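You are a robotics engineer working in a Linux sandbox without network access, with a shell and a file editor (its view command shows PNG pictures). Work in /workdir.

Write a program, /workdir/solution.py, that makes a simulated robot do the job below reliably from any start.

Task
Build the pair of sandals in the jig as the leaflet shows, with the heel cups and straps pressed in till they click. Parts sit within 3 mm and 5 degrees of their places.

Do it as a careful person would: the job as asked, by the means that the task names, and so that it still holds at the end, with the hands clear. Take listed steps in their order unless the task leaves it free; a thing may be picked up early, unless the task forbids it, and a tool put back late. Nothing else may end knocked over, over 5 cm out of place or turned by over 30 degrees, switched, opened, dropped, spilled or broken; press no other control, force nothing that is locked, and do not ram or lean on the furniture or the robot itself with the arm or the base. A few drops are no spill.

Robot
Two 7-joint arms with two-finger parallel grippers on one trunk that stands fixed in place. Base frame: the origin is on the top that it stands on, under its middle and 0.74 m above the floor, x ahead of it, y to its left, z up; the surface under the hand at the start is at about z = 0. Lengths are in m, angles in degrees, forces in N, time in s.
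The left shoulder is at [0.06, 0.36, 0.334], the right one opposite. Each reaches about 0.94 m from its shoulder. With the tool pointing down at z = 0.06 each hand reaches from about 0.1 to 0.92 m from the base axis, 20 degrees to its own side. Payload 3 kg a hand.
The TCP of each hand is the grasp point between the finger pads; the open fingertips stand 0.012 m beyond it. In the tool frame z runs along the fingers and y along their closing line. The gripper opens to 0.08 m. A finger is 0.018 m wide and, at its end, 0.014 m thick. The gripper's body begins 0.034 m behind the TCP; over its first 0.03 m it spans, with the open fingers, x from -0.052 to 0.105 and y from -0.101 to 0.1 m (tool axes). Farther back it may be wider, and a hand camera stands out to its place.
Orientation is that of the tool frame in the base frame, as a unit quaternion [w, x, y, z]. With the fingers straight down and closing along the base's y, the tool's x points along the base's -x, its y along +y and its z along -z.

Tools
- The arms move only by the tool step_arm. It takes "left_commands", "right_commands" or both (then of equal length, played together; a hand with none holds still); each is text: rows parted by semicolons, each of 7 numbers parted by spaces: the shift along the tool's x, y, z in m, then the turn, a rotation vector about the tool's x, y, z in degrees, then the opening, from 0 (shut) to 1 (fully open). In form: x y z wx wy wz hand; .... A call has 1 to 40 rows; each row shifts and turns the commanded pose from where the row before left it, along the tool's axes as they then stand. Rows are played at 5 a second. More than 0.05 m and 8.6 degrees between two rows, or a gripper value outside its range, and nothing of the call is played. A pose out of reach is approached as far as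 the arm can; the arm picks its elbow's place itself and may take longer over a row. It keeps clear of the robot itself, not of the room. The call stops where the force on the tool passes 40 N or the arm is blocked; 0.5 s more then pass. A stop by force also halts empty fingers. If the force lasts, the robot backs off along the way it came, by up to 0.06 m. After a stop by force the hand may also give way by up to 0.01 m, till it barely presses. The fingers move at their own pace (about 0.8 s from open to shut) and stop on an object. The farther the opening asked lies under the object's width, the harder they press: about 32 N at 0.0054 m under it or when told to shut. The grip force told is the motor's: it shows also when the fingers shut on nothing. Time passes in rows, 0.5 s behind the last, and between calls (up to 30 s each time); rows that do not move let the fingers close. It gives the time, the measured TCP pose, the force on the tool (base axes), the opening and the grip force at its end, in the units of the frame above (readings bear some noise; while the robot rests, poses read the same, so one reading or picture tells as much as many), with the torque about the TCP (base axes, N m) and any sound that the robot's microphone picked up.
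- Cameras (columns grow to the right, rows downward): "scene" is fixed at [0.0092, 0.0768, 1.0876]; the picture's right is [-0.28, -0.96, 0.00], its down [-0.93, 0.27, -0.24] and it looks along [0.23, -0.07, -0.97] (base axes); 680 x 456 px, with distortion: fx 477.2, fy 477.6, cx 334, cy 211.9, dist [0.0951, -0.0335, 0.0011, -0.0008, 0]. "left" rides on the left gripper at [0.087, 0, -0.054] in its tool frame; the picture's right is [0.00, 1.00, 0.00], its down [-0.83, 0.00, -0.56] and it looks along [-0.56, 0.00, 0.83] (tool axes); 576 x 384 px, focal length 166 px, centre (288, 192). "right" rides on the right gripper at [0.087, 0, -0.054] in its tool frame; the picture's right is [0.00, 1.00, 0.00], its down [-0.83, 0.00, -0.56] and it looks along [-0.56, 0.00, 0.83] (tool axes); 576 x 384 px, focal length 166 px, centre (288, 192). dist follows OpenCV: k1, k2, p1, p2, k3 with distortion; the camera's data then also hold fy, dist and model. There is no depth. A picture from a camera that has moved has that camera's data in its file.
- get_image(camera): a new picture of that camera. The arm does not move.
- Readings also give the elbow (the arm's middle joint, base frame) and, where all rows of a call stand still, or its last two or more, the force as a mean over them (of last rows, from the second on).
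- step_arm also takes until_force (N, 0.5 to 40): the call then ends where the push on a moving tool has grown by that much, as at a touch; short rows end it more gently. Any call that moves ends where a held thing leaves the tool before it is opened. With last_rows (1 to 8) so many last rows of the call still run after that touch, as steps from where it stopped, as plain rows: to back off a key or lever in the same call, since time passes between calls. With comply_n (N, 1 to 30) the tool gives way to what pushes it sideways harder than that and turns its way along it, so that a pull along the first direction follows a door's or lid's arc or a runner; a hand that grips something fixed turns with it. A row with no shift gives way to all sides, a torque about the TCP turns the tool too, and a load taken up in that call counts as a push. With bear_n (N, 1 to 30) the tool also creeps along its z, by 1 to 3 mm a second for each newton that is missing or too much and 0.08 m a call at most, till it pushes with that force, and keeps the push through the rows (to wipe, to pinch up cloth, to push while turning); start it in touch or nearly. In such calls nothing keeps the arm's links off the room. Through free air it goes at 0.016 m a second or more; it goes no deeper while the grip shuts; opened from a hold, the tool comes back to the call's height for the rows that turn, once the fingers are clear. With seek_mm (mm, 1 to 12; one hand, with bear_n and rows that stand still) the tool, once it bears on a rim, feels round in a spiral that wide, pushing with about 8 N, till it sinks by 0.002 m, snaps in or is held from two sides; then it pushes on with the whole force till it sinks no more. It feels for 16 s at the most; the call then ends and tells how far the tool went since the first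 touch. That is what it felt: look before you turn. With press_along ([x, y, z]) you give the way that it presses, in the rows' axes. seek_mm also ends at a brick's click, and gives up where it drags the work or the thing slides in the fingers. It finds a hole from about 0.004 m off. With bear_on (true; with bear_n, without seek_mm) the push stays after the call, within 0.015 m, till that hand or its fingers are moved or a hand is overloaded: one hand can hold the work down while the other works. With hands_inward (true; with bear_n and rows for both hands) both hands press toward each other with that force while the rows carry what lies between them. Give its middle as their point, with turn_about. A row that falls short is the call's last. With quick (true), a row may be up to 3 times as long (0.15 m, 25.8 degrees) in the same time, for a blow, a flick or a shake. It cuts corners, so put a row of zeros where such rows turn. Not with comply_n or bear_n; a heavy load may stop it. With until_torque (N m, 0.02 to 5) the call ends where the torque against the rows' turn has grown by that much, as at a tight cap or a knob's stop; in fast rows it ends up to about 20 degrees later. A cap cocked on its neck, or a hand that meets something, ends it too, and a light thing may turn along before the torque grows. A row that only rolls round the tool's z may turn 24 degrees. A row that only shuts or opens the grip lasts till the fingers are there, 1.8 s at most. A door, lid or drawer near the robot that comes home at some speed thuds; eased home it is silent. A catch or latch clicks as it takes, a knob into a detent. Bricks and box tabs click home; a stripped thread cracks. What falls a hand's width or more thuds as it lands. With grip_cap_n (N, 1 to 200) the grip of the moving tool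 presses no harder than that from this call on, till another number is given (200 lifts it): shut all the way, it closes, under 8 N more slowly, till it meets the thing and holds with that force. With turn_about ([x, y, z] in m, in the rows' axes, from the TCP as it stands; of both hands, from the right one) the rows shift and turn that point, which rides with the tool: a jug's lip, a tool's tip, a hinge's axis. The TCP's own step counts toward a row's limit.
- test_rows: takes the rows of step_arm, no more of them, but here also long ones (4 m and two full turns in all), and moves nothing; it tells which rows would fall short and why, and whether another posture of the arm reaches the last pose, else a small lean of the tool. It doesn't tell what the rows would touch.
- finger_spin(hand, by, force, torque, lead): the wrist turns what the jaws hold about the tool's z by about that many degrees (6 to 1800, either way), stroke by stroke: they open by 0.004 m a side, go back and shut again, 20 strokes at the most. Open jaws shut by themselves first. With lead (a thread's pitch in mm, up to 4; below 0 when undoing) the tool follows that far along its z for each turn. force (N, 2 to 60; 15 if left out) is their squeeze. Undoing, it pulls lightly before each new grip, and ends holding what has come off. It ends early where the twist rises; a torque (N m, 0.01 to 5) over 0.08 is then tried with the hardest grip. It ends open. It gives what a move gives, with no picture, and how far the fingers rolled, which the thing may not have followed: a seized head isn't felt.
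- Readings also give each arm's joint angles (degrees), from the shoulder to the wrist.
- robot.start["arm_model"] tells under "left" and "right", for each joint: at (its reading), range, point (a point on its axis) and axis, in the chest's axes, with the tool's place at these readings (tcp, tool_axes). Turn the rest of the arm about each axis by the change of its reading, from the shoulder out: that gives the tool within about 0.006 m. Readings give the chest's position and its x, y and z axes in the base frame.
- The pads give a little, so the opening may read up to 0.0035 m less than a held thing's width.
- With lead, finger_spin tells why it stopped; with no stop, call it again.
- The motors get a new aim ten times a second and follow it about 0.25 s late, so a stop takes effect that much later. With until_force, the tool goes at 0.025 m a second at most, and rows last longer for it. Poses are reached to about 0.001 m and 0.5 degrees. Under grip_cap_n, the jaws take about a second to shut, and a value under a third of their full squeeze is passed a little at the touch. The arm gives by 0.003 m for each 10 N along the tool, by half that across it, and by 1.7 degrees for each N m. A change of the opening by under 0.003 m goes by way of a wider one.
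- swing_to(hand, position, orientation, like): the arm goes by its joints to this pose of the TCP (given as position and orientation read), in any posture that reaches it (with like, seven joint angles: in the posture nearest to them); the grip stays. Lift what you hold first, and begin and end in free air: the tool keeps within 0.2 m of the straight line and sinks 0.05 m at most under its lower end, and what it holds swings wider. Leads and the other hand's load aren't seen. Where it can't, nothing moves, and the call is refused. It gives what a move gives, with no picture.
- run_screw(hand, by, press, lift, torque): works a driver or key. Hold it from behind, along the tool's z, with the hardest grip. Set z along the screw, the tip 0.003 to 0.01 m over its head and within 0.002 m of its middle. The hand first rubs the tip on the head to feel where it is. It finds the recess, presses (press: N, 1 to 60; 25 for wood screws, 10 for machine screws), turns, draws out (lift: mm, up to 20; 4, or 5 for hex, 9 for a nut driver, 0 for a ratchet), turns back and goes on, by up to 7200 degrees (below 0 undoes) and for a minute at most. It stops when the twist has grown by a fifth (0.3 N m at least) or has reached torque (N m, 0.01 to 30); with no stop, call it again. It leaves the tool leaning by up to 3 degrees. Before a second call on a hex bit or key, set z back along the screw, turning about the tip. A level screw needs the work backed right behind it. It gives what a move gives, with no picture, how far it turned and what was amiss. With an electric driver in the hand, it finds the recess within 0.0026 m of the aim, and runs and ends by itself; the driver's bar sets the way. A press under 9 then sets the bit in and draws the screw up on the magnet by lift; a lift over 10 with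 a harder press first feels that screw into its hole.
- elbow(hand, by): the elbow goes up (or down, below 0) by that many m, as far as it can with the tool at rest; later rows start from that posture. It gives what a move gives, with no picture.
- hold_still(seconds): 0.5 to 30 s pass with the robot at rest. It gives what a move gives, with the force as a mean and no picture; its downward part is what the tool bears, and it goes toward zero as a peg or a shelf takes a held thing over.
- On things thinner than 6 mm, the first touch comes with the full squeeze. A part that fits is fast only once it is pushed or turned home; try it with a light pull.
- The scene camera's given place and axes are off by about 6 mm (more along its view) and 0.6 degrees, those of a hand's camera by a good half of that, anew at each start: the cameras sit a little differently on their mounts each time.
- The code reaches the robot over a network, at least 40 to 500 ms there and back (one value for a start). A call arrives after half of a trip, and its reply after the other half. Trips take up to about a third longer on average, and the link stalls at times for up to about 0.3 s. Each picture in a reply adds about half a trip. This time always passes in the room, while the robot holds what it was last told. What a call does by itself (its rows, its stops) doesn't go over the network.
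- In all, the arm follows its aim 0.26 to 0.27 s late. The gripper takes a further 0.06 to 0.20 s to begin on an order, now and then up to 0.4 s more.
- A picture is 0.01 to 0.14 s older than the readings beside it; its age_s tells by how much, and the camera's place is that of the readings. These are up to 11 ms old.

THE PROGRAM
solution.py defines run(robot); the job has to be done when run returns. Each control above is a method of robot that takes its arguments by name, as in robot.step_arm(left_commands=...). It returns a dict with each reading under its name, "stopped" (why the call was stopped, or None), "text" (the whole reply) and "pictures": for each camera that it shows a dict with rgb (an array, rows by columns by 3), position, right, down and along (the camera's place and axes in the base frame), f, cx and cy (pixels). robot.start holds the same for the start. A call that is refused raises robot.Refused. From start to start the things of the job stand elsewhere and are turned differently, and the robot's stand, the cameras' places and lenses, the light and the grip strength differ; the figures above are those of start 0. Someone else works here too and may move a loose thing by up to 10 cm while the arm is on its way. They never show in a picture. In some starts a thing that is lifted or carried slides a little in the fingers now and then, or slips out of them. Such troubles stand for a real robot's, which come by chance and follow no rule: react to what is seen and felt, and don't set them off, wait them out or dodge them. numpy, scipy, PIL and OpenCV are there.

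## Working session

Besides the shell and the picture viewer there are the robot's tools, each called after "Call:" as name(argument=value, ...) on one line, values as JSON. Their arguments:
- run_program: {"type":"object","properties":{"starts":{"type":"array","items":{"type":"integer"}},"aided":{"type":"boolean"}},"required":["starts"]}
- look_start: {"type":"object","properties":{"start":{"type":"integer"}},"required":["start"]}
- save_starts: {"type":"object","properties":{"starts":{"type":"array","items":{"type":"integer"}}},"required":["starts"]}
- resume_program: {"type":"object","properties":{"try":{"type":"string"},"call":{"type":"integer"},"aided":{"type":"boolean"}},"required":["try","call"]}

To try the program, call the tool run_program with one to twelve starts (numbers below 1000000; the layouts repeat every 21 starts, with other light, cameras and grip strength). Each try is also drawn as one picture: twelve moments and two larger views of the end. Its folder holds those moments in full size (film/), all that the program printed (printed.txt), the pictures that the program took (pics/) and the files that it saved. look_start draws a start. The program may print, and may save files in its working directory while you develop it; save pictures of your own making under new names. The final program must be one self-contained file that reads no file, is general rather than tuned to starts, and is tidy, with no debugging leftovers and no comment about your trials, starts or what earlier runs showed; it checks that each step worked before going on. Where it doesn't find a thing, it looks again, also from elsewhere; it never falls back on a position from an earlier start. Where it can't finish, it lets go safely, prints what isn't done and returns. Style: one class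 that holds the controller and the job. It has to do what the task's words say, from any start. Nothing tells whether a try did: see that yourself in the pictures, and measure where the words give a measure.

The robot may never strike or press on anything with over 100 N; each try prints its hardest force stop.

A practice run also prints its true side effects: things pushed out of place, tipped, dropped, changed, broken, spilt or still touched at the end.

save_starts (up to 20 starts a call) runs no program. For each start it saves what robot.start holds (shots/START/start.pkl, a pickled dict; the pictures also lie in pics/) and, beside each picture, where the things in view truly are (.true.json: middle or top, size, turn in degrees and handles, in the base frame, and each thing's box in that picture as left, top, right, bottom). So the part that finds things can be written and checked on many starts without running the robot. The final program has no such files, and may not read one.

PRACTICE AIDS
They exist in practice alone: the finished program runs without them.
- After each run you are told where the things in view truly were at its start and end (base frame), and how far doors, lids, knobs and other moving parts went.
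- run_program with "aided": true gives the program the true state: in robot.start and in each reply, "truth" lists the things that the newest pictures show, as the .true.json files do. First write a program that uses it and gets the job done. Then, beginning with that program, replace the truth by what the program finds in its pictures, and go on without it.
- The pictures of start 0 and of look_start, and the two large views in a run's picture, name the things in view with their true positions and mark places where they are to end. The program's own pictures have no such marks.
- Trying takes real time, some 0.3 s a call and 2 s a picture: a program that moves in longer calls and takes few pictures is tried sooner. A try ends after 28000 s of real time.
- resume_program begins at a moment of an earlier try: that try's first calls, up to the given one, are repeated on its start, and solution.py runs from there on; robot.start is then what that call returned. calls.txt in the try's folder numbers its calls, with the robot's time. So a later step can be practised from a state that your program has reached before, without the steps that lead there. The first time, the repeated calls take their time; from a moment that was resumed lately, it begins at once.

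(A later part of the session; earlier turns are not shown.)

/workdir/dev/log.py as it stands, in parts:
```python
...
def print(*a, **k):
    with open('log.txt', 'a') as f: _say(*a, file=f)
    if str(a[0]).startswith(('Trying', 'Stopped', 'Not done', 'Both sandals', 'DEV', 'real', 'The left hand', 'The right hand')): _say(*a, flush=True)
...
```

Call:
run_program(starts=[20,21,22,23,24,25,26,27,28,29,30])

```text
start 20: the program ran to its end; ended at 2347 s after 1813 calls; force stops 1, the hardest at 40 N; side effects: none; picture: runs/042_start20/film.png
truly, at the start (base frame, m): left sandal outsole middle [0.412, 0.315, 0.02], turned 0.0 degrees; left sandal midsole middle [0.412, 0.12, 0.022], turned 0.0 degrees; left sandal footbed middle [0.412, 0.218, 0.02], turned 0.0 degrees; heel cushion middle [0.252, 0.095, 0.021], turned -90.0 degrees; right sandal outsole middle [0.412, -0.435, 0.02], turned 0.0 degrees; right sandal midsole middle [0.412, -0.24, 0.022], turned 0.0 degrees; right sandal footbed middle [0.412, -0.338, 0.02], turned 0.0 degrees; heel cushion middle [0.252, -0.215, 0.021], turned -90.0 degrees; heel cup middle [0.171, 0.269, 0.025], turned 147.0 degrees; instep strap middle [0.178, 0.13, 0.011], turned -2.0 degrees; toe strap middle [0.172, 0.367, 0.023], turned -161.0 degrees; heel cup middle [0.195, -0.39, 0.02], turned 180.0 degrees; instep strap middle [0.161, -0.126, 0.01], turned -56.0 degrees; toe strap middle [0.418, -0.511, 0.023], turned 113.0 degrees; sandal leaflet middle [0.642, -0.063, 0.133], turned -90.0 degrees; sandal jig middle [0.367, -0.06, 0.03], turned -90.0 degrees
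truly, at the end (base frame, m): left sandal outsole middle [0.366, -0.007, 0.024], turned 0.0 degrees; left sandal midsole middle [0.367, -0.007, 0.032], turned 0.0 degrees; left sandal footbed middle [0.367, -0.008, 0.039], turned 0.0 degrees; heel cushion middle [0.295, -0.016, 0.045], turned -27.0 degrees; right sandal outsole middle [0.367, -0.113, 0.024], turned 0.0 degrees; right sandal midsole middle [0.367, -0.112, 0.032], turned 0.0 degrees; right sandal footbed middle [0.367, -0.112, 0.039], turned 0.0 degrees; heel cushion middle [0.304, -0.112, 0.04], turned -51.0 degrees; heel cup middle [0.171, 0.269, 0.025], turned 147.0 degrees; instep strap middle [0.416, -0.307, 0.019], turned 1.0 degrees; toe strap middle [0.172, 0.367, 0.023], turned -161.0 degrees; heel cup middle [0.195, -0.39, 0.02], turned 180.0 degrees; instep strap middle [0.161, -0.126, 0.01], turned -56.0 degrees; toe strap middle [0.418, -0.511, 0.023], turned 113.0 degrees
Trying again: there is no room to grip the cushion.
Trying again: there is no room to grip the cushion.
Trying again: there is no room to grip the cushion.
Trying again: the cushion slipped out of the left hand.
Trying again: the cushion is not to be found.
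Trying again: the cushion is not to be found.
Trying again: the cushion is not to be found.
Trying again: the cushion is not to be found.
Trying again: the cushion is not to be found.
Trying again: the cushion is not to be found.
Trying again: the cushion is not to be found.
Trying again: the cushion is not to be found.
Trying again: the cushion is not to be found.
Trying again: the cushion is not to be found.
Trying again: the cushion is not to be found.
Trying again: the cushion is not to be found.
Trying again: the cushion is not to be found.
Trying again: the cushion is not to be found.
Trying again: the cushion is not to be found.
Trying again: the cushion is not to be found.
Trying again: the cushion is not to be found.
Trying again: the cushion is not to be found.
Trying again: the cushion is not to be found.
Trying again: the cushion is not to be found.
Trying again: the cushion is not to be found.
Trying again: the cushion is not to be found.
Trying again: the cushion is not to be found.
Trying again: the cushion is not to be found.
Trying again: the cushion is not to be found.
Trying again: the cushion is not to be found.
Trying again: the cushion is not to be found.
Trying again: the cushion is not to be found.
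Trying again: the cushion is not to be found.
Trying again: the cushion is not to be found.
Trying again: the cushion is not to be found.
Trying again: the cushion is not to be found.
Trying again: the cushion is not to be found.
Trying again: the cushion is not to be found.
Trying again: the cushion is not to be found.
Trying again: the cushion is not to be found.
Trying again: the cushion is not to be found.
Trying again: the cushion is not to be found.
Trying again: the cushion is not to be found.
Trying again: the cushion is not to be found.
Trying again: the cushion is not to be found.
Trying again: the cushion is not to be found.
Trying again: the cushion is not to be found.
Trying again: the cushion is not to be found.
Trying again: the cushion is not to be found.
Trying again: the cushion is not to be found.
Stopped: the left cushion would not go home.
Not done: left cushion, left heel cup, right heel cup, left instep strap, right instep strap, left toe strap, right toe strap.

start 21: the program ran to its end; ended at 2170 s after 1473 calls; force stops 0; side effects: none; picture: runs/042_start21/film.png
truly, at the start (base frame, m): left sandal outsole middle [0.412, 0.265, 0.02], turned 0.0 degrees; left sandal midsole middle [0.412, 0.07, 0.022], turned 0.0 degrees; left sandal footbed middle [0.412, 0.168, 0.02], turned 0.0 degrees; heel cushion middle [0.252, 0.045, 0.021], turned -90.0 degrees; right sandal outsole middle [0.412, -0.486, 0.02], turned 0.0 degrees; right sandal midsole middle [0.412, -0.291, 0.022], turned 0.0 degrees; right sandal footbed middle [0.412, -0.388, 0.02], turned 0.0 degrees; heel cushion middle [0.252, -0.265, 0.021], turned -90.0 degrees; heel cup middle [0.185, 0.177, 0.025], turned -174.0 degrees; instep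 strap middle [0.166, 0.259, 0.01], turned -131.0 degrees; toe strap middle [0.436, 0.333, 0.023], turned 83.0 degrees; heel cup middle [0.193, -0.343, 0.027], turned 108.0 degrees; instep strap middle [0.193, -0.195, 0.015], turned 0.0 degrees; toe strap middle [0.383, -0.574, 0.023], turned 6.0 degrees; sandal leaflet middle [0.642, -0.105, 0.133], turned -91.0 degrees; sandal jig middle [0.367, -0.11, 0.03], turned -90.0 degrees
truly, at the end (base frame, m): left sandal outsole middle [0.367, -0.057, 0.024], turned 1.0 degrees; left sandal midsole middle [0.367, -0.057, 0.032], turned 1.0 degrees; left sandal footbed middle [0.367, -0.057, 0.039], turned 0.0 degrees; heel cushion middle [0.304, -0.059, 0.04], turned -110.0 degrees; right sandal outsole middle [0.374, -0.152, 0.039], turned -14.0 degrees; right sandal midsole middle [0.373, -0.151, 0.046], turned -15.0 degrees; right sandal footbed middle [0.372, -0.15, 0.053], turned -13.0 degrees; heel cushion middle [0.311, -0.134, 0.045], turned -80.0 degrees; heel cup middle [0.3, -0.058, 0.048], turned 0.0 degrees; instep strap middle [0.378, -0.053, 0.053], turned -179.0 degrees; toe strap middle [0.419, -0.058, 0.047], turned 0.0 degrees; heel cup middle [0.307, -0.133, 0.052], turned -14.0 degrees; instep strap middle [0.38, -0.156, 0.07], turned -14.0 degrees; toe strap middle [0.41, -0.431, 0.019], turned 6.0 degrees
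cushions are in place.
Both heel cups are in place.
Both instep straps are in place.
Trying again: the toe strap slipped out of the right hand.
Trying again: the toe strap is not to be found.
Trying again: the place for the toe strap is not where it was.
Trying again: the place for the toe strap is not where it was.
Trying again: the place for the toe strap is not where it was.
Trying again: the place for the toe strap is not where it was.
Trying again: the place for the toe strap is not where it was.
Trying again: the place for the toe strap is not where it was.
Trying again: the toe strap slipped out of the right hand.
Trying again: the left hand finds no place to look from.
Trying again: the left hand finds no place to look from.
Trying again: the toe strap has moved in the fingers.
Trying again: the toe strap has moved in the fingers.
Trying again: the toe strap has moved in the fingers.
Trying again: the left hand finds no place to look from.
Trying again: the place for the toe strap is not where it was.
Trying again: the place for the toe strap is not where it was.
Trying again: the toe strap slipped out of the right hand.
Trying again: the right arm did not get where it was sent (None).
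Trying again: the right arm did not get where it was sent (None).
Trying again: the place for the toe strap is not where it was.
Trying again: the place for the toe strap is not where it was.
Trying again: the place for the toe strap is not where it was.
Trying again: the place for the toe strap is not where it was.
Trying again: the place for the toe strap is not where it was.
Trying again: the place for the toe strap is not where it was.
Trying again: the place for the toe strap is not where it was.
Trying again: the place for the toe strap is not where it was.
Trying again: the place for the toe strap is not where it was.
Trying again: the place for the toe strap is not where it was.
Trying again: the place for the toe strap is not where it was.
Trying again: the place for the toe strap is not where it was.
Trying again: the left arm did not get where it was sent (None).
Trying again: the left arm did not get where it was sent (None).
Trying again: the place for the toe strap is not where it was.
Trying again: the place for the toe strap is not where it was.
Trying again: the place for the toe strap is not where it was.
Trying again: the fingers met something on their way to the toe strap.
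Stopped: the right toe strap would not go home.
Not done: right toe strap.

start 22: the program ran to its end; ended at 1234 s after 697 calls; force stops 0; side effects: none; picture: runs/042_start22/film.png
truly, at the start (base frame, m): left sandal outsole middle [0.412, 0.365, 0.02], turned 0.0 degrees; left sandal midsole middle [0.412, 0.17, 0.022], turned 0.0 degrees; left sandal footbed middle [0.412, 0.268, 0.02], turned 0.0 degrees; heel cushion middle [0.252, 0.145, 0.021], turned -90.0 degrees; right sandal outsole middle [0.412, -0.385, 0.02], turned 0.0 degrees; right sandal midsole middle [0.412, -0.19, 0.022], turned 0.0 degrees; right sandal footbed middle [0.412, -0.288, 0.02], turned 0.0 degrees; heel cushion middle [0.252, -0.165, 0.021], turned -90.0 degrees; heel cup middle [0.184, 0.213, 0.025], turned -31.0 degrees; instep strap middle [0.198, 0.008, 0.016], turned 0.0 degrees; toe strap middle [0.255, 0.473, 0.023], turned -15.0 degrees; heel cup middle [0.209, -0.477, 0.025], turned -113.0 degrees; instep strap middle [0.181, -0.099, 0.01], turned -92.0 degrees; toe strap middle [0.191, -0.347, 0.023], turned 175.0 degrees; sandal leaflet middle [0.639, -0.002, 0.133], turned -91.0 degrees; sandal jig middle [0.367, -0.01, 0.03], turned -90.0 degrees
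truly, at the end (base frame, m): left sandal outsole middle [0.368, 0.043, 0.024], turned 0.0 degrees; left sandal midsole middle [0.368, 0.043, 0.032], turned 0.0 degrees; left sandal footbed middle [0.368, 0.043, 0.039], turned -1.0 degrees; heel cushion middle [0.305, 0.043, 0.04], turned -75.0 degrees; right sandal outsole middle [0.367, -0.063, 0.024], turned 0.0 degrees; right sandal midsole middle [0.367, -0.063, 0.032], turned 0.0 degrees; right sandal footbed middle [0.367, -0.063, 0.039], turned 0.0 degrees; heel cushion middle [0.304, -0.063, 0.04], turned 88.0 degrees; heel cup middle [0.301, 0.043, 0.048], turned 0.0 degrees; instep strap middle [0.379, 0.047, 0.053], turned 0.0 degrees; toe strap middle [0.42, 0.042, 0.047], turned 0.0 degrees; heel cup middle [0.301, -0.063, 0.048], turned 0.0 degrees; instep strap middle [0.378, -0.067, 0.053], turned 0.0 degrees; toe strap middle [0.419, -0.062, 0.047], turned 179.0 degrees
Both outsoles are in place.
Both midsoles are in place.
Both footbeds are in place.
Trying again: the cushion is not where it was.
Trying again: the fingers did not shut on the cushion as they should.
Both cushions are in place.
Trying again: the right arm did not get where it was sent (stopped (right hand): the arm was blocked (forearm on something outside); the commanded pose is now the measured one).
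Trying again: the heel cup has moved in the fingers.
Both heel cups are in place.
Both instep straps are in place.
Both toe straps are in place.
Both sandals are built.

start 23: the program ran to its end; ended at 1202 s after 725 calls; force stops 0; side effects: none; picture: runs/042_start23/film.png
truly, at the start (base frame, m): left sandal outsole middle [0.412, 0.365, 0.02], turned 0.0 degrees; left sandal midsole middle [0.412, 0.17, 0.022], turned 0.0 degrees; left sandal footbed middle [0.412, 0.268, 0.02], turned 0.0 degrees; heel cushion middle [0.252, 0.145, 0.021], turned -90.0 degrees; right sandal outsole middle [0.412, -0.386, 0.02], turned 0.0 degrees; right sandal midsole middle [0.412, -0.191, 0.022], turned 0.0 degrees; right sandal footbed middle [0.412, -0.288, 0.02], turned 0.0 degrees; heel cushion middle [0.252, -0.165, 0.021], turned -90.0 degrees; heel cup middle [0.212, 0.458, 0.025], turned -114.0 degrees; instep strap middle [0.328, 0.498, 0.01], turned 51.0 degrees; toe strap middle [0.178, 0.378, 0.01], turned -10.0 degrees; heel cup middle [0.163, -0.126, 0.025], turned 102.0 degrees; instep strap middle [0.179, -0.223, 0.01], turned -68.0 degrees; toe strap middle [0.189, -0.413, 0.013], turned 180.0 degrees; sandal leaflet middle [0.643, -0.016, 0.133], turned -91.0 degrees
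truly, at the end (base frame, m): left sandal outsole middle [0.367, 0.042, 0.024], turned 0.0 degrees; left sandal midsole middle [0.366, 0.042, 0.032], turned 0.0 degrees; left sandal footbed middle [0.366, 0.042, 0.039], turned 0.0 degrees; heel cushion middle [0.302, 0.042, 0.04], turned -91.0 degrees; right sandal outsole middle [0.368, -0.063, 0.024], turned 0.0 degrees; right sandal midsole middle [0.368, -0.063, 0.032], turned 0.0 degrees; right sandal footbed middle [0.368, -0.063, 0.039], turned 0.0 degrees; heel cushion middle [0.305, -0.064, 0.04], turned -111.0 degrees; heel cup middle [0.3, 0.042, 0.048], turned 0.0 degrees; instep strap middle [0.378, 0.046, 0.053], turned 0.0 degrees; toe strap middle [0.419, 0.041, 0.047], turned -179.0 degrees; heel cup middle [0.301, -0.063, 0.048], turned 0.0 degrees; instep strap middle [0.379, -0.067, 0.053], turned -1.0 degrees; toe strap middle [0.42, -0.061, 0.047], turned -180.0 degrees
Both outsoles are in place.
Both midsoles are in place.
Both footbeds are in place.
Both cushions are in place.
Trying again: the heel cup is not where it was.
Both heel cups are in place.
Both instep straps are in place.
Trying again: the toe strap could not be handed over.
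Trying again: the toe strap could not be handed over.
Both toe straps are in place.
Both sandals are built.

start 24: the program ran to its end; ended at 936 s after 628 calls; force stops 1, the hardest at 40 N; side effects: none; picture: runs/042_start24/film.png
truly, at the start (base frame, m): left sandal outsole middle [0.412, 0.265, 0.02], turned 0.0 degrees; left sandal midsole middle [0.412, 0.07, 0.022], turned 0.0 degrees; left sandal footbed middle [0.412, 0.168, 0.02], turned 0.0 degrees; heel cushion middle [0.252, 0.045, 0.021], turned -90.0 degrees; right sandal outsole middle [0.412, -0.485, 0.02], turned 0.0 degrees; right sandal midsole middle [0.412, -0.29, 0.022], turned 0.0 degrees; right sandal footbed middle [0.412, -0.388, 0.02], turned 0.0 degrees; heel cushion middle [0.252, -0.265, 0.021], turned -90.0 degrees; heel cup middle [0.167, -0.132, 0.025], turned -92.0 degrees; instep strap middle [0.174, -0.032, 0.01], turned 102.0 degrees; toe strap middle [0.199, 0.341, 0.023], turned 157.0 degrees; instep strap middle [0.132, -0.176, 0.01], turned -7.0 degrees; sandal leaflet middle [0.637, -0.11, 0.133], turned -90.0 degrees; sandal jig middle [0.367, -0.11, 0.03], turned -90.0 degrees; sandal board middle [0.367, -0.11, 0.015], turned -90.0 degrees
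truly, at the end (base frame, m): left sandal outsole middle [0.366, -0.057, 0.024], turned 0.0 degrees; left sandal midsole middle [0.366, -0.057, 0.032], turned 0.0 degrees; left sandal footbed middle [0.367, -0.057, 0.039], turned 1.0 degrees; heel cushion middle [0.303, -0.058, 0.04], turned -71.0 degrees; right sandal outsole middle [0.368, -0.162, 0.024], turned 0.0 degrees; right sandal midsole middle [0.367, -0.162, 0.032], turned 0.0 degrees; right sandal footbed middle [0.368, -0.161, 0.039], turned -1.0 degrees; heel cushion middle [0.305, -0.16, 0.04], turned -88.0 degrees; heel cup middle [0.3, -0.057, 0.048], turned 1.0 degrees; instep strap middle [0.378, -0.053, 0.053], turned 180.0 degrees; toe strap middle [0.418, -0.058, 0.047], turned -180.0 degrees; heel cup middle [0.301, -0.161, 0.048], turned 0.0 degrees; instep strap middle [0.379, -0.166, 0.053], turned 1.0 degrees; toe strap middle [0.419, -0.161, 0.047], turned 180.0 degrees
Both outsoles are in place.
Both midsoles are in place.
Both footbeds are in place.
Trying again: the cushion has turned in the fingers.
Both cushions are in place.
Both heel cups are in place.
Trying again: the right arm did not get where it was sent (stopped (right hand): the force on the tool passed its limit at 40 N (the readings are from after the stop); the commanded pose is now the measured one).
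Both instep straps are in place.
Trying again: the toe strap could not be handed over.
Both toe straps are in place.
Both sandals are built.

start 25: the program ran to its end; ended at 843 s after 579 calls; force stops 0; side effects: none; picture: runs/042_start25/film.png
truly, at the start (base frame, m): left sandal outsole middle [0.412, 0.465, 0.02], turned 0.0 degrees; left sandal midsole middle [0.412, 0.27, 0.022], turned 0.0 degrees; left sandal footbed middle [0.412, 0.368, 0.02], turned 0.0 degrees; heel cushion middle [0.252, 0.245, 0.021], turned -90.0 degrees; right sandal outsole middle [0.412, -0.285, 0.02], turned 0.0 degrees; right sandal midsole middle [0.412, -0.09, 0.022], turned 0.0 degrees; right sandal footbed middle [0.412, -0.188, 0.02], turned 0.0 degrees; heel cushion middle [0.252, -0.065, 0.021], turned -90.0 degrees; instep strap middle [0.389, 0.545, 0.03], turned -133.0 degrees; toe strap middle [0.185, 0.204, 0.015], turned -11.0 degrees; heel cup middle [0.377, -0.368, 0.025], turned -151.0 degrees; instep strap middle [0.183, -0.209, 0.03], turned 83.0 degrees; toe strap middle [0.172, -0.286, 0.023], turned -32.0 degrees
truly, at the end (base frame, m): left sandal outsole middle [0.366, 0.142, 0.024], turned 0.0 degrees; left sandal midsole middle [0.367, 0.142, 0.032], turned 0.0 degrees; left sandal footbed middle [0.367, 0.142, 0.039], turned 0.0 degrees; heel cushion middle [0.304, 0.142, 0.04], turned -108.0 degrees; right sandal outsole middle [0.368, 0.038, 0.024], turned 0.0 degrees; right sandal midsole middle [0.368, 0.038, 0.032], turned 0.0 degrees; right sandal footbed middle [0.368, 0.038, 0.039], turned 0.0 degrees; heel cushion middle [0.305, 0.038, 0.04], turned -73.0 degrees; heel cup middle [0.3, 0.141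, 0.048], turned 0.0 degrees; instep strap middle [0.378, 0.146, 0.053], turned 180.0 degrees; toe strap middle [0.418, 0.141, 0.047], turned 0.0 degrees; heel cup middle [0.302, 0.038, 0.048], turned 0.0 degrees; instep strap middle [0.379, 0.034, 0.053], turned 0.0 degrees; toe strap middle [0.42, 0.039, 0.047], turned 0.0 degrees
Both outsoles are in place.
Both midsoles are in place.
Both footbeds are in place.
Both cushions are in place.
Both heel cups are in place.
Both instep straps are in place.
Both toe straps are in place.
Both sandals are built.

start 26: the program ran to its end; ended at 1122 s after 629 calls; force stops 0; side effects: none; picture: runs/042_start26/film.png
truly, at the start (base frame, m): left sandal outsole middle [0.412, 0.465, 0.02], turned 0.0 degrees; left sandal midsole middle [0.412, 0.27, 0.022], turned 0.0 degrees; left sandal footbed middle [0.412, 0.368, 0.02], turned 0.0 degrees; heel cushion middle [0.252, 0.245, 0.021], turned -90.0 degrees; right sandal outsole middle [0.412, -0.286, 0.02], turned 0.0 degrees; right sandal midsole middle [0.412, -0.091, 0.022], turned 0.0 degrees; right sandal footbed middle [0.412, -0.188, 0.02], turned 0.0 degrees; heel cushion middle [0.252, -0.065, 0.021], turned -90.0 degrees; heel cup middle [0.184, 0.092, 0.025], turned 62.0 degrees; instep strap middle [0.306, 0.534, 0.015], turned 116.0 degrees; toe strap middle [0.17, 0.495, 0.01], turned -155.0 degrees; heel cup middle [0.315, -0.395, 0.025], turned -159.0 degrees; instep strap middle [0.132, -0.135, 0.01], turned -30.0 degrees; toe strap middle [0.195, -0.019, 0.016], turned 0.0 degrees; sandal leaflet middle [0.64, 0.068, 0.133], turned -91.0 degrees; sandal jig middle [0.367, 0.09, 0.03], turned -90.0 degrees
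truly, at the end (base frame, m): left sandal outsole middle [0.367, 0.142, 0.024], turned 0.0 degrees; left sandal midsole middle [0.367, 0.143, 0.032], turned 0.0 degrees; left sandal footbed middle [0.367, 0.142, 0.039], turned 0.0 degrees; heel cushion middle [0.304, 0.141, 0.04], turned 108.0 degrees; right sandal outsole middle [0.366, 0.038, 0.024], turned 0.0 degrees; right sandal midsole middle [0.366, 0.038, 0.032], turned 0.0 degrees; right sandal footbed middle [0.366, 0.038, 0.039], turned 0.0 degrees; heel cushion middle [0.303, 0.037, 0.04], turned -91.0 degrees; heel cup middle [0.3, 0.142, 0.048], turned 0.0 degrees; instep strap middle [0.378, 0.146, 0.053], turned 0.0 degrees; toe strap middle [0.419, 0.141, 0.047], turned 1.0 degrees; heel cup middle [0.3, 0.038, 0.048], turned 1.0 degrees; instep strap middle [0.377, 0.034, 0.053], turned 1.0 degrees; toe strap middle [0.418, 0.039, 0.047], turned 0.0 degrees
Both outsoles are in place.
Both midsoles are in place.
Both footbeds are in place.
Both cushions are in place.
Both heel cups are in place.
Both instep straps are in place.
Both toe straps are in place.
Both sandals are built.

start 27: the program ran to its end; ended at 1038 s after 751 calls; force stops 0; side effects: none; picture: runs/042_start27/film.png
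truly, at the start (base frame, m): left sandal outsole middle [0.412, 0.365, 0.02], turned 0.0 degrees; left sandal midsole middle [0.412, 0.17, 0.022], turned 0.0 degrees; left sandal footbed middle [0.412, 0.268, 0.02], turned 0.0 degrees; heel cushion middle [0.252, 0.145, 0.021], turned -90.0 degrees; right sandal outsole middle [0.412, -0.385, 0.02], turned 0.0 degrees; right sandal midsole middle [0.412, -0.19, 0.022], turned 0.0 degrees; right sandal footbed middle [0.412, -0.288, 0.02], turned 0.0 degrees; heel cushion middle [0.252, -0.165, 0.021], turned -90.0 degrees; heel cup middle [0.186, 0.309, 0.025], turned -50.0 degrees; instep strap middle [0.202, 0.019, 0.03], turned 178.0 degrees; toe strap middle [0.185, 0.146, 0.024], turned -131.0 degrees; heel cup middle [0.182, -0.176, 0.025], turned -149.0 degrees; instep strap middle [0.325, -0.489, 0.01], turned 105.0 degrees; toe strap middle [0.166, -0.437, 0.023], turned 57.0 degrees; sandal leaflet middle [0.637, -0.01, 0.133], turned -90.0 degrees; sandal jig middle [0.367, -0.01, 0.03], turned -90.0 degrees
truly, at the end (base frame, m): left sandal outsole middle [0.368, 0.042, 0.024], turned 0.0 degrees; left sandal midsole middle [0.368, 0.042, 0.032], turned 0.0 degrees; left sandal footbed middle [0.368, 0.042, 0.039], turned 0.0 degrees; heel cushion middle [0.305, 0.041, 0.04], turned -73.0 degrees; right sandal outsole middle [0.367, -0.062, 0.024], turned 0.0 degrees; right sandal midsole middle [0.367, -0.062, 0.032], turned 0.0 degrees; right sandal footbed middle [0.367, -0.062, 0.039], turned 0.0 degrees; heel cushion middle [0.304, -0.062, 0.04], turned -110.0 degrees; heel cup middle [0.302, 0.041, 0.048], turned 0.0 degrees; instep strap middle [0.379, 0.046, 0.053], turned -180.0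 degrees; toe strap middle [0.42, 0.041, 0.047], turned 1.0 degrees; heel cup middle [0.301, -0.061, 0.048], turned 0.0 degrees; instep strap middle [0.378, -0.066, 0.053], turned 0.0 degrees; toe strap middle [0.419, -0.061, 0.047], turned 0.0 degrees
Both outsoles are in place.
Trying again: the midsole slipped out of the right hand.
Both midsoles are in place.
Trying again: the footbed slipped out of the right hand.
Both footbeds are in place.
Both cushions are in place.
Both heel cups are in place.
Both instep straps are in place.
Trying again: the toe strap could not be handed over.
Both toe straps are in place.
Both sandals are built.

start 28: the program ran to its end; ended at 1027 s after 675 calls; force stops 0; side effects: none; picture: runs/042_start28/film.png
truly, at the start (base frame, m): left sandal outsole middle [0.412, 0.315, 0.02], turned 0.0 degrees; left sandal midsole middle [0.412, 0.12, 0.022], turned 0.0 degrees; left sandal footbed middle [0.412, 0.218, 0.02], turned 0.0 degrees; heel cushion middle [0.252, 0.095, 0.021], turned -90.0 degrees; right sandal outsole middle [0.412, -0.435, 0.02], turned 0.0 degrees; right sandal midsole middle [0.412, -0.24, 0.022], turned 0.0 degrees; right sandal footbed middle [0.412, -0.338, 0.02], turned 0.0 degrees; heel cushion middle [0.252, -0.215, 0.021], turned -90.0 degrees; heel cup middle [0.162, 0.07, 0.025], turned 133.0 degrees; instep strap middle [0.172, 0.202, 0.01], turned -32.0 degrees; toe strap middle [0.221, 0.402, 0.015], turned -129.0 degrees; heel cup middle [0.465, -0.517, 0.025], turned 12.0 degrees; instep strap middle [0.147, -0.139, 0.01], turned -51.0 degrees; toe strap middle [0.18, -0.481, 0.011], turned 35.0 degrees; sandal leaflet middle [0.643, -0.078, 0.133], turned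 -90.0 degrees; sandal jig middle [0.367, -0.06, 0.03], turned -90.0 degrees
truly, at the end (base frame, m): left sandal outsole middle [0.366, -0.007, 0.024], turned 0.0 degrees; left sandal midsole middle [0.366, -0.008, 0.032], turned 0.0 degrees; left sandal footbed middle [0.366, -0.007, 0.039], turned 0.0 degrees; heel cushion middle [0.303, -0.008, 0.04], turned -70.0 degrees; right sandal outsole middle [0.367, -0.112, 0.024], turned 0.0 degrees; right sandal midsole middle [0.367, -0.112, 0.032], turned 0.0 degrees; right sandal footbed middle [0.367, -0.112, 0.039], turned 0.0 degrees; heel cushion middle [0.304, -0.113, 0.04], turned -89.0 degrees; heel cup middle [0.3, -0.008, 0.048], turned 0.0 degrees; instep strap middle [0.378, -0.003, 0.053], turned 179.0 degrees; toe strap middle [0.418, -0.009, 0.047], turned 1.0 degrees; heel cup middle [0.3, -0.112, 0.048], turned 0.0 degrees; instep strap middle [0.378, -0.116, 0.053], turned 0.0 degrees; toe strap middle [0.419, -0.111, 0.047], turned 180.0 degrees
Both outsoles are in place.
Both midsoles are in place.
Both footbeds are in place.
Both cushions are in place.
Trying again: the right arm found no way to its goal.
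Both heel cups are in place.
Trying again: the right arm found no way to its goal.
Both instep straps are in place.
Both toe straps are in place.
Both sandals are built.

start 29: the program ran to its end; ended at 1073 s after 676 calls; force stops 0; side effects: none; picture: runs/042_start29/film.png
truly, at the start (base frame, m): left sandal outsole middle [0.412, 0.365, 0.02], turned 0.0 degrees; left sandal midsole middle [0.412, 0.17, 0.022], turned 0.0 degrees; left sandal footbed middle [0.412, 0.268, 0.02], turned 0.0 degrees; heel cushion middle [0.252, 0.145, 0.021], turned -90.0 degrees; right sandal outsole middle [0.412, -0.385, 0.02], turned 0.0 degrees; right sandal midsole middle [0.412, -0.19, 0.022], turned 0.0 degrees; right sandal footbed middle [0.412, -0.288, 0.02], turned 0.0 degrees; heel cushion middle [0.252, -0.165, 0.021], turned -90.0 degrees; heel cup middle [0.169, -0.01, 0.025], turned -167.0 degrees; instep strap middle [0.174, 0.193, 0.01], turned -74.0 degrees; toe strap middle [0.243, 0.427, 0.023], turned 93.0 degrees; heel cup middle [0.188, -0.289, 0.025], turned 19.0 degrees; instep strap middle [0.189, -0.147, 0.03], turned -130.0 degrees; toe strap middle [0.242, -0.484, 0.023], turned 118.0 degrees; sandal leaflet middle [0.637, -0.01, 0.133], turned -90.0 degrees; sandal jig middle [0.367, -0.01, 0.03], turned -90.0 degrees
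truly, at the end (base frame, m): left sandal outsole middle [0.367, 0.043, 0.024], turned 0.0 degrees; left sandal midsole middle [0.366, 0.042, 0.032], turned 0.0 degrees; left sandal footbed middle [0.366, 0.042, 0.039], turned 0.0 degrees; heel cushion middle [0.303, 0.041, 0.04], turned -90.0 degrees; right sandal outsole middle [0.367, -0.062, 0.024], turned 0.0 degrees; right sandal midsole middle [0.367, -0.062, 0.032], turned 0.0 degrees; right sandal footbed middle [0.367, -0.062, 0.039], turned 0.0 degrees; heel cushion middle [0.303, -0.062, 0.04], turned -110.0 degrees; heel cup middle [0.3, 0.042, 0.048], turned 0.0 degrees; instep strap middle [0.378, 0.047, 0.053], turned 0.0 degrees; toe strap middle [0.418, 0.041, 0.047], turned 179.0 degrees; heel cup middle [0.3, -0.062, 0.048], turned 0.0 degrees; instep strap middle [0.378, -0.066, 0.053], turned -180.0 degrees; toe strap middle [0.418, -0.061, 0.047], turned 1.0 degrees
Both outsoles are in place.
Both midsoles are in place.
Both footbeds are in place.
Both cushions are in place.
Both heel cups are in place.
Both instep straps are in place.
Trying again: the right arm did not get where it was sent (stopped (right hand): the arm was blocked (forearm on something outside); the commanded pose is now the measured one).
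Trying again: the left hand finds no place to look from.
Trying again: the left hand finds no place to look from.
Trying again: the left hand finds no place to look from.
Both toe straps are in place.
Both sandals are built.

start 30: the program ran to its end; ended at 1147 s after 677 calls; force stops 0; side effects: none; picture: runs/042_start30/film.png
truly, at the start (base frame, m): left sandal outsole middle [0.412, 0.315, 0.02], turned 0.0 degrees; left sandal midsole middle [0.412, 0.12, 0.022], turned 0.0 degrees; left sandal footbed middle [0.412, 0.218, 0.02], turned 0.0 degrees; heel cushion middle [0.252, 0.095, 0.021], turned -90.0 degrees; right sandal outsole middle [0.412, -0.436, 0.02], turned 0.0 degrees; right sandal midsole middle [0.412, -0.241, 0.022], turned 0.0 degrees; right sandal footbed middle [0.412, -0.338, 0.02], turned 0.0 degrees; heel cushion middle [0.252, -0.215, 0.021], turned -90.0 degrees; heel cup middle [0.153, 0.001, 0.02], turned 78.0 degrees; instep strap middle [0.17, 0.272, 0.01], turned -101.0 degrees; toe strap middle [0.229, 0.397, 0.011], turned 76.0 degrees; heel cup middle [0.173, -0.043, 0.025], turned 146.0 degrees; instep strap middle [0.169, -0.172, 0.01], turned -86.0 degrees; toe strap middle [0.285, -0.478, 0.029], turned -180.0 degrees; sandal leaflet middle [0.644, -0.036, 0.133], turned -91.0 degrees; sandal jig middle [0.367, -0.06, 0.03], turned -90.0 degrees
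truly, at the end (base frame, m): left sandal outsole middle [0.367, -0.007, 0.024], turned 0.0 degrees; left sandal midsole middle [0.367, -0.008, 0.032], turned 0.0 degrees; left sandal footbed middle [0.367, -0.008, 0.039], turned 0.0 degrees; heel cushion middle [0.304, -0.009, 0.04], turned -68.0 degrees; right sandal outsole middle [0.366, -0.113, 0.024], turned 0.0 degrees; right sandal midsole middle [0.367, -0.113, 0.032], turned 0.0 degrees; right sandal footbed middle [0.367, -0.113, 0.039], turned 0.0 degrees; heel cushion middle [0.303, -0.112, 0.04], turned -91.0 degrees; heel cup middle [0.301, -0.008, 0.048], turned 0.0 degrees; instep strap middle [0.378, -0.003, 0.053], turned -180.0 degrees; toe strap middle [0.419, -0.009, 0.047], turned 0.0 degrees; heel cup middle [0.3, -0.112, 0.048], turned 0.0 degrees; instep strap middle [0.377, -0.117, 0.053], turned 180.0 degrees; toe strap middle [0.418, -0.112, 0.047], turned 1.0 degrees
Both outsoles are in place.
Both midsoles are in place.
Both footbeds are in place.
Both cushions are in place.
Both heel cups are in place.
Both instep straps are in place.
Both toe straps are in place.
Both sandals are built.
```

```bash
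cd /workdir; cp solution.py dev/final_042.py; cp -r src dev/src_042; ls runs/042_start20 runs/042_start20/film; ls runs/042_start20/pics | wc -l; head -c 1500 runs/042_start20/calls.txt; echo; for s in 20 21 22 24 29; do echo == $s; grep -n -i -E "blocked|passed its limit|left the|leaves" runs/042_start$s/calls.txt | cut -c1-300 | head; done
```

```text
runs/042_start20:
calls.txt
film
film.png
pics
printed.txt
solution.py

runs/042_start20/film:
00_0s.png
01_47s.png
02_113s.png
03_228s.png
04_357s.png
05_549s.png
06_757s.png
07_932s.png
08_1151s.png
09_1573s.png
10_1937s.png
11_2347s.png
1470
1 5.9 s step_arm
2 10.8 s step_arm
3 10.9 s get_image
4 10.9 s get_image
5 13.1 s swing_to
6 14.6 s swing_to
7 17.2 s swing_to
8 18.1 s swing_to
9 18.1 s get_image
10 21.2 s swing_to
11 21.2 s get_image
12 23.7 s swing_to
13 23.8 s get_image
14 26.5 s swing_to
15 29.1 s swing_to
16 29.1 s get_image
17 31.4 s swing_to
18 31.4 s get_image
19 33.6 s swing_to
20 33.7 s get_image
21 36.1 s swing_to
22 36.2 s get_image
23 38.0 s swing_to
24 38.1 s get_image
25 39.5 s swing_to
26 39.6 s get_image
27 42.0 s swing_to
28 42.0 s get_image
29 43.8 s swing_to
30 46.3 s swing_to
31 46.4 s get_image
32 47.5 s swing_to
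33 49.8 s swing_to
34 49.8 s get_image
35 52.3 s swing_to
36 52.4 s get_image
37 55.2 s swing_to
38 55.3 s get_image
39 58.1 s swing_to
40 60.6 s swing_to
41 60.6 s get_image
42 62.5 s swing_to
43 62.5 s get_image
44 64.3 s swing_to
45 64.4 s get_image
46 66.2 s swing_to
47 66.3 s get_image
48 67.5 s swing_to
49 69.4 s swing_to
50 69.5 s get_image
51 71.0 s swing_to
52 71.1 s get_image
53 85.7 s step_arm
54 87.2 s swing_to
55 89.8 s swing_to
56 90.9 s swing_to
57 90.9 s get_image
58 91.8 s swing_to
59 94.0 s step_arm
60 95.5 s step_arm
61 97.5 s step_arm
62 99.7 s step_arm
63 99.7 s get_image
64 101.7 s swing_to
65 103.6 s swing_to
66 104.6 s swing_to
67 107.0 s swing_to
68 107.0 s get_image
69 107.1 s get_image
70 107.2 s get_image
71 108.3 s swing_to
72 108.3 s get_image
73 108.4 s get_image
74 112.5 s step_arm
75 116.9 s step_arm
76 117.9 s step_arm
77 120.2 s step_arm
78 1
== 20
== 21
== 22
== 24
== 29
```

View /workdir/runs/042_start21/film.png

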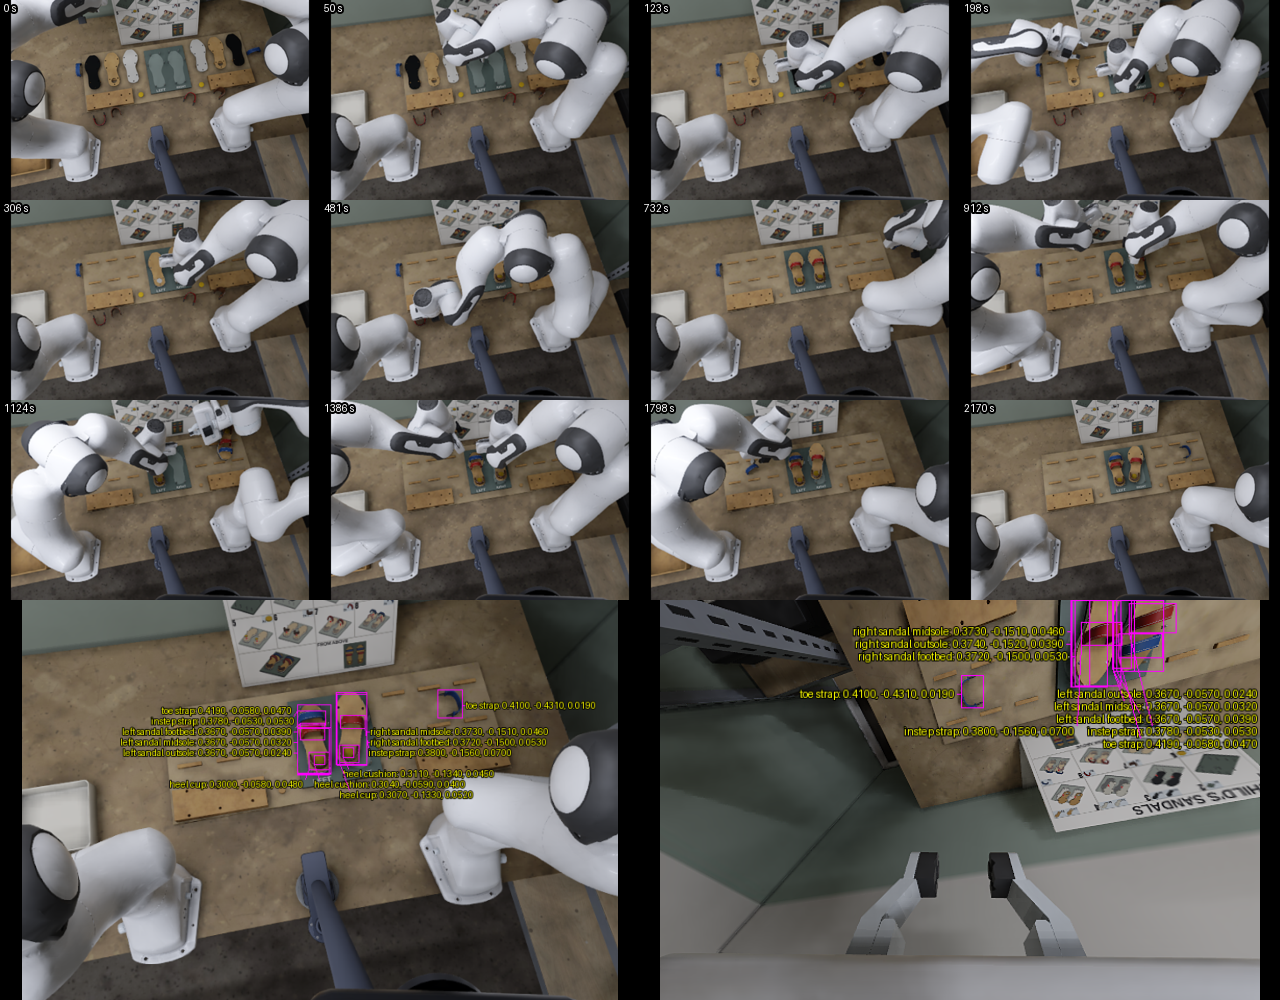

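```bash
cd /workdir; ls runs/042_start21/pics | head -8; cat runs/042_start21/pics/$(ls runs/042_start21/pics | grep json | sed -n 10p); cat dev/mont.py; cat > dev/sheet.py <<'E'
import sys,glob,cv2,json,numpy as np
run,t0,t1,out=sys.argv[1],float(sys.argv[2]),float(sys.argv[3]),sys.argv[4]; step=int(sys.argv[5]) if len(sys.argv)>5 else 1; cols=int(sys.argv[6]) if len(sys.argv)>6 else 5
calls=[l.split() for l in open(run+'/calls.txt')]; gi=[(int(c[0]),float(c[1])) for c in calls if c[3]=='get_image']
fs=sorted(glob.glob(run+'/pics/*.png'),key=lambda f:int(f.split('/')[-1].split('_')[0])); fs=fs[len(fs)-len(gi):]
ims=[]
for f,(c,t) in list(zip(fs,gi)):
    if t0<=t<=t1:
        w=1600//cols; im=cv2.resize(cv2.imread(f),(w,w*2//3),interpolation=cv2.INTER_AREA); im=(255*(im/255.)**.75).astype(np.uint8); cv2.putText(im,'%s c%d %ds'%(f.split('/')[-1][:-4],c,t),(3,14),0,.45,(0,255,255),1); ims.append(im)
ims=ims[::step]; print(len(fs),len(gi),len(ims))
while len(ims)%cols: ims.append(ims[0]*0)
cv2.imwrite(out,np.vstack([np.hstack(ims[i:i+cols]) for i in range(0,len(ims),cols)]))
E
python3 dev/sheet.py runs/042_start21 760 1130 v/s21.jpg 4
```

```text
000_left.json
000_left.png
000_right.json
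000_right.png
000_scene.json
000_scene.png
004_left.json
004_left.png
{"position": [0.4602, -0.1498, 0.1864], "right": [0.6317, -0.6681, -0.393], "down": [-0.5766, -0.7439, 0.3378], "along": [-0.5181, 0.0132, -0.8552], "f": 165.8, "cx": 288.0, "cy": 192.0, "age_s": 0.027}import sys,pickle,cv2,numpy as np
def load(f):
    if f.endswith('.pkl'):
        d=pickle.load(open(f,'rb')); return (d['pic'] if 'pic' in d else d['view'])['rgb'][...,::-1].copy()
    return cv2.imread(f)
def grid(ims,out,cols=2):
    H=max(i.shape[0] for i in ims);W=max(i.shape[1] for i in ims)
    ims=[cv2.copyMakeBorder(i,0,H-i.shape[0],0,W-i.shape[1],cv2.BORDER_CONSTANT) for i in ims]
    while len(ims)%cols: ims.append(np.zeros_like(ims[0]))
    cv2.imwrite(out,np.vstack([np.hstack(ims[i:i+cols]) for i in range(0,len(ims),cols)]))
def mont(fs,out,cols=2,scale=1.0,crop=None):
    ims=[]
    for f in fs:
        im=load(f)
        if crop: im=im[crop[1]:crop[3],crop[0]:crop[2]]
        im=cv2.resize(im,None,fx=scale,fy=scale,interpolation=cv2.INTER_CUBIC)
        cv2.putText(im,f.split('/')[-1][:-4],(4,16),0,0.55,(0,255,255),1)
        ims.append(im)
    grid(ims,out,cols)
if __name__=='__main__':
    a=sys.argv
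    crop=None
    if a[4].startswith('c='): crop=[int(v) for v in a.pop(4)[2:].split(',')]
    mont(a[4:],a[1],int(a[2]),float(a[3]),crop)
444 444 21
```

```bash
cd /workdir; ls runs/042_start21/pics/*.png | sed -n '4,12p' | xargs -n1 basename | tr '\n' ' '; ls runs/042_start21/pics/*.png | tail -2; grep -c get_image runs/042_start21/calls.txt;  sed -i 's/fs=fs\[len(fs)-len(gi):\]/fs=fs[3:]; gi=[gi[int(f.split("\/")[-1].split("_")[0])-1] for f in fs]/' dev/sheet.py; python3 dev/sheet.py runs/042_start21 730 1130 v/s21.jpg 3
```

```text
004_left.png 005_right.png 006_scene.png 012_left.png 014_left.png 017_left.png 019_left.png 022_left.png 024_left.png runs/042_start21/pics/994_right.png
runs/042_start21/pics/998_left.png
444Traceback (most recent call last):
  File "/workdir/dev/sheet.py", line 4, in <module>
    fs=sorted(glob.glob(run+'/pics/*.png'),key=lambda f:int(f.split('/')[-1].split('_')[0])); fs=fs[3:]; gi=[gi[int(f.split("/")[-1].split("_")[0])-1] for f in fs]
                                                                                                             ~~^^^^^^^^^^^^^^^^^^^^^^^^^^^^^^^^^^^^^^^
IndexError: list index out of range
```

View /workdir/v/s21.jpg

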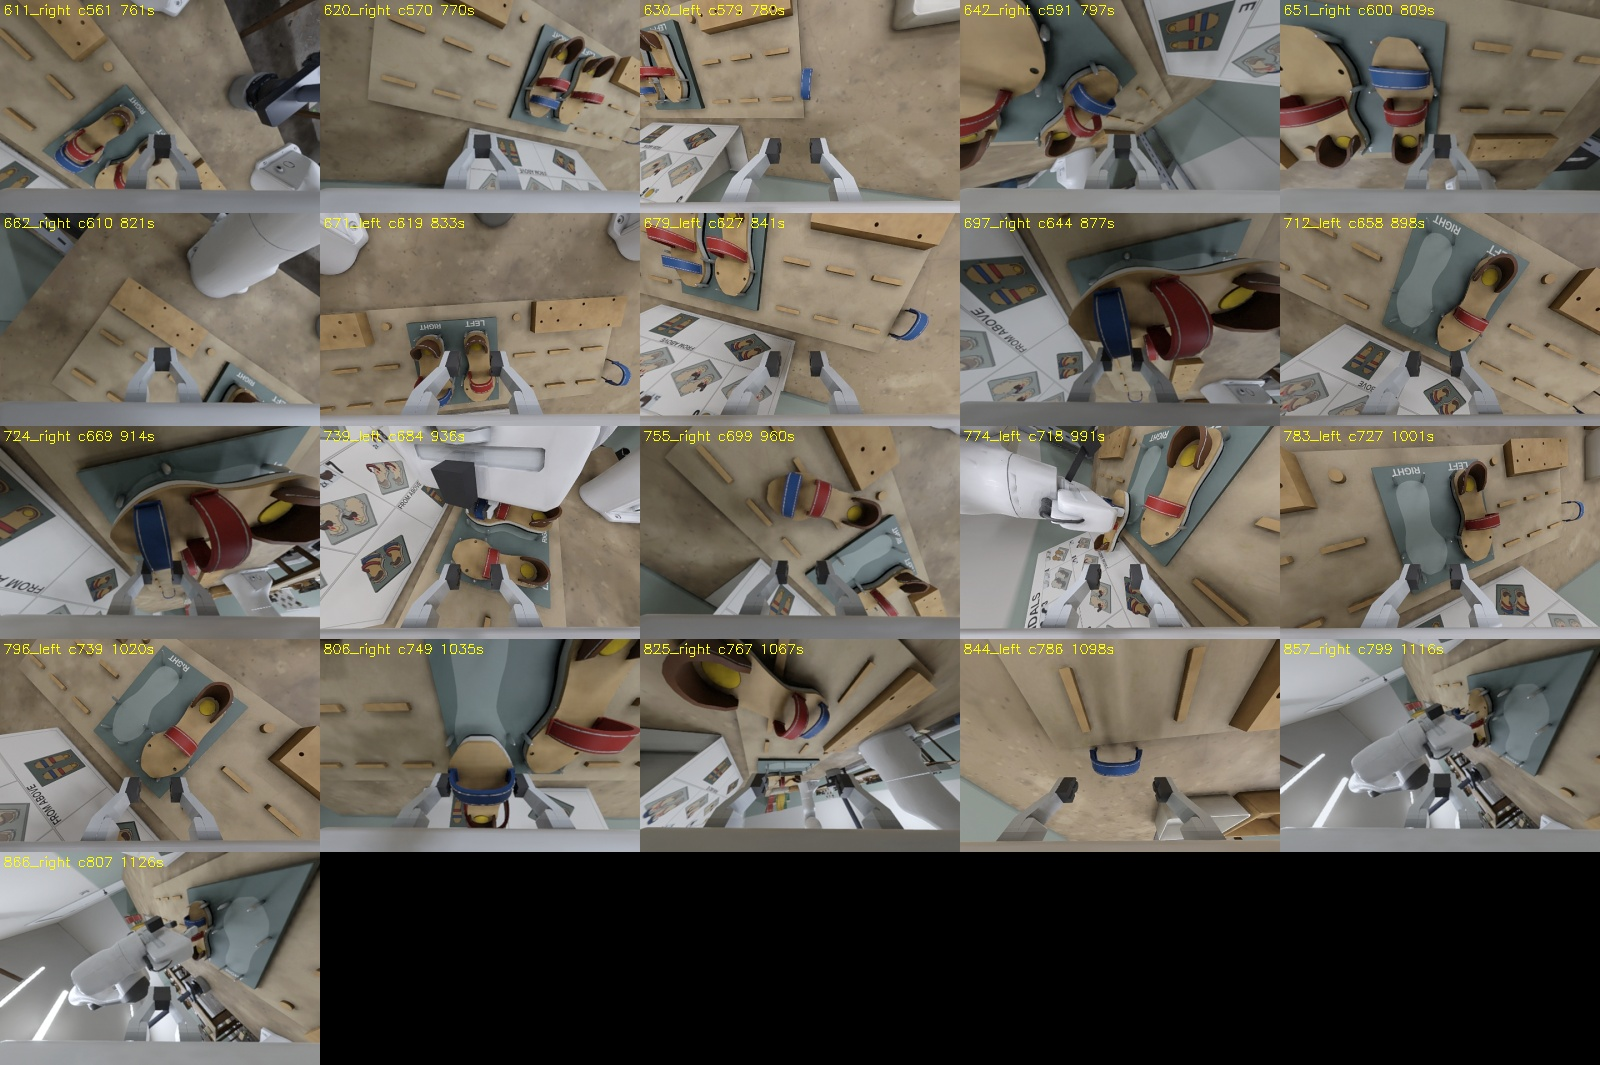

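```bash
cd /workdir; ls runs/042_start21/pics/*.png | xargs -n1 basename | sort -n | awk -F_ '$1>585 && $1<705' | tr '\n' ' '; sed -n '535,562p;628,650p' runs/042_start21/calls.txt | tr '\n' ';'; P=runs/042_start21/pics; python3 dev/mont.py v/a.jpg 3 0.9 $(ls $P/*.png | xargs -n1 basename | sort -n | awk -F_ '($1>590 && $1<612) || ($1>684 && $1<703)' | sed "s|^|$P/|" | tail -15)
```

```text
590_right.png 598_left.png 599_left.png 600_right.png 602_left.png 603_right.png 611_right.png 613_right.png 615_right.png 617_right.png 620_right.png 624_left.png 626_left.png 628_left.png 630_left.png 633_left.png 637_right.png 639_right.png 642_right.png 644_right.png 646_right.png 648_right.png 651_right.png 654_right.png 658_right.png 660_right.png 662_right.png 664_right.png 666_right.png 668_right.png 671_left.png 673_left.png 675_left.png 677_left.png 679_left.png 683_right.png 686_right.png 691_right.png 697_right.png 702_left.png 703_left.png 704_right.png 535 724.2 s swing_to;536 726.4 s step_arm;537 728.1 s step_arm;538 730.1 s step_arm;539 732.3 s step_arm;540 732.3 s get_image;541 733.6 s swing_to;542 736.0 s swing_to;543 737.8 s swing_to;544 740.2 s swing_to;545 742.1 s swing_to;546 744.0 s swing_to;547 745.3 s swing_to;548 745.4 s get_image;549 745.5 s get_image;550 745.5 s get_image;551 747.3 s swing_to;552 747.4 s get_image;553 747.5 s get_image;554 751.0 s step_arm;555 752.9 s swing_to;556 755.0 s swing_to;557 757.0 s swing_to;558 758.6 s swing_to;559 760.2 s swing_to;560 761.6 s swing_to;561 761.7 s get_image;562 763.8 s swing_to;628 844.2 s swing_to;629 846.2 s swing_to;630 847.4 s swing_to;631 847.4 s get_image;632 849.6 s swing_to;633 851.6 s swing_to;634 851.7 s get_image;635 866.2 s swing_to;636 868.1 s swing_to;637 869.3 s step_arm;638 869.3 s get_image;639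 870.3 s swing_to;640 872.5 s step_arm;641 873.7 s step_arm;642 875.6 s step_arm;643 877.8 s step_arm;644 877.9 s get_image;645 880.3 s swing_to;646 881.9 s swing_to;647 884.8 s swing_to;648 885.7 s swing_to;649 885.8 s get_image;650 885.9 s get_image;
```

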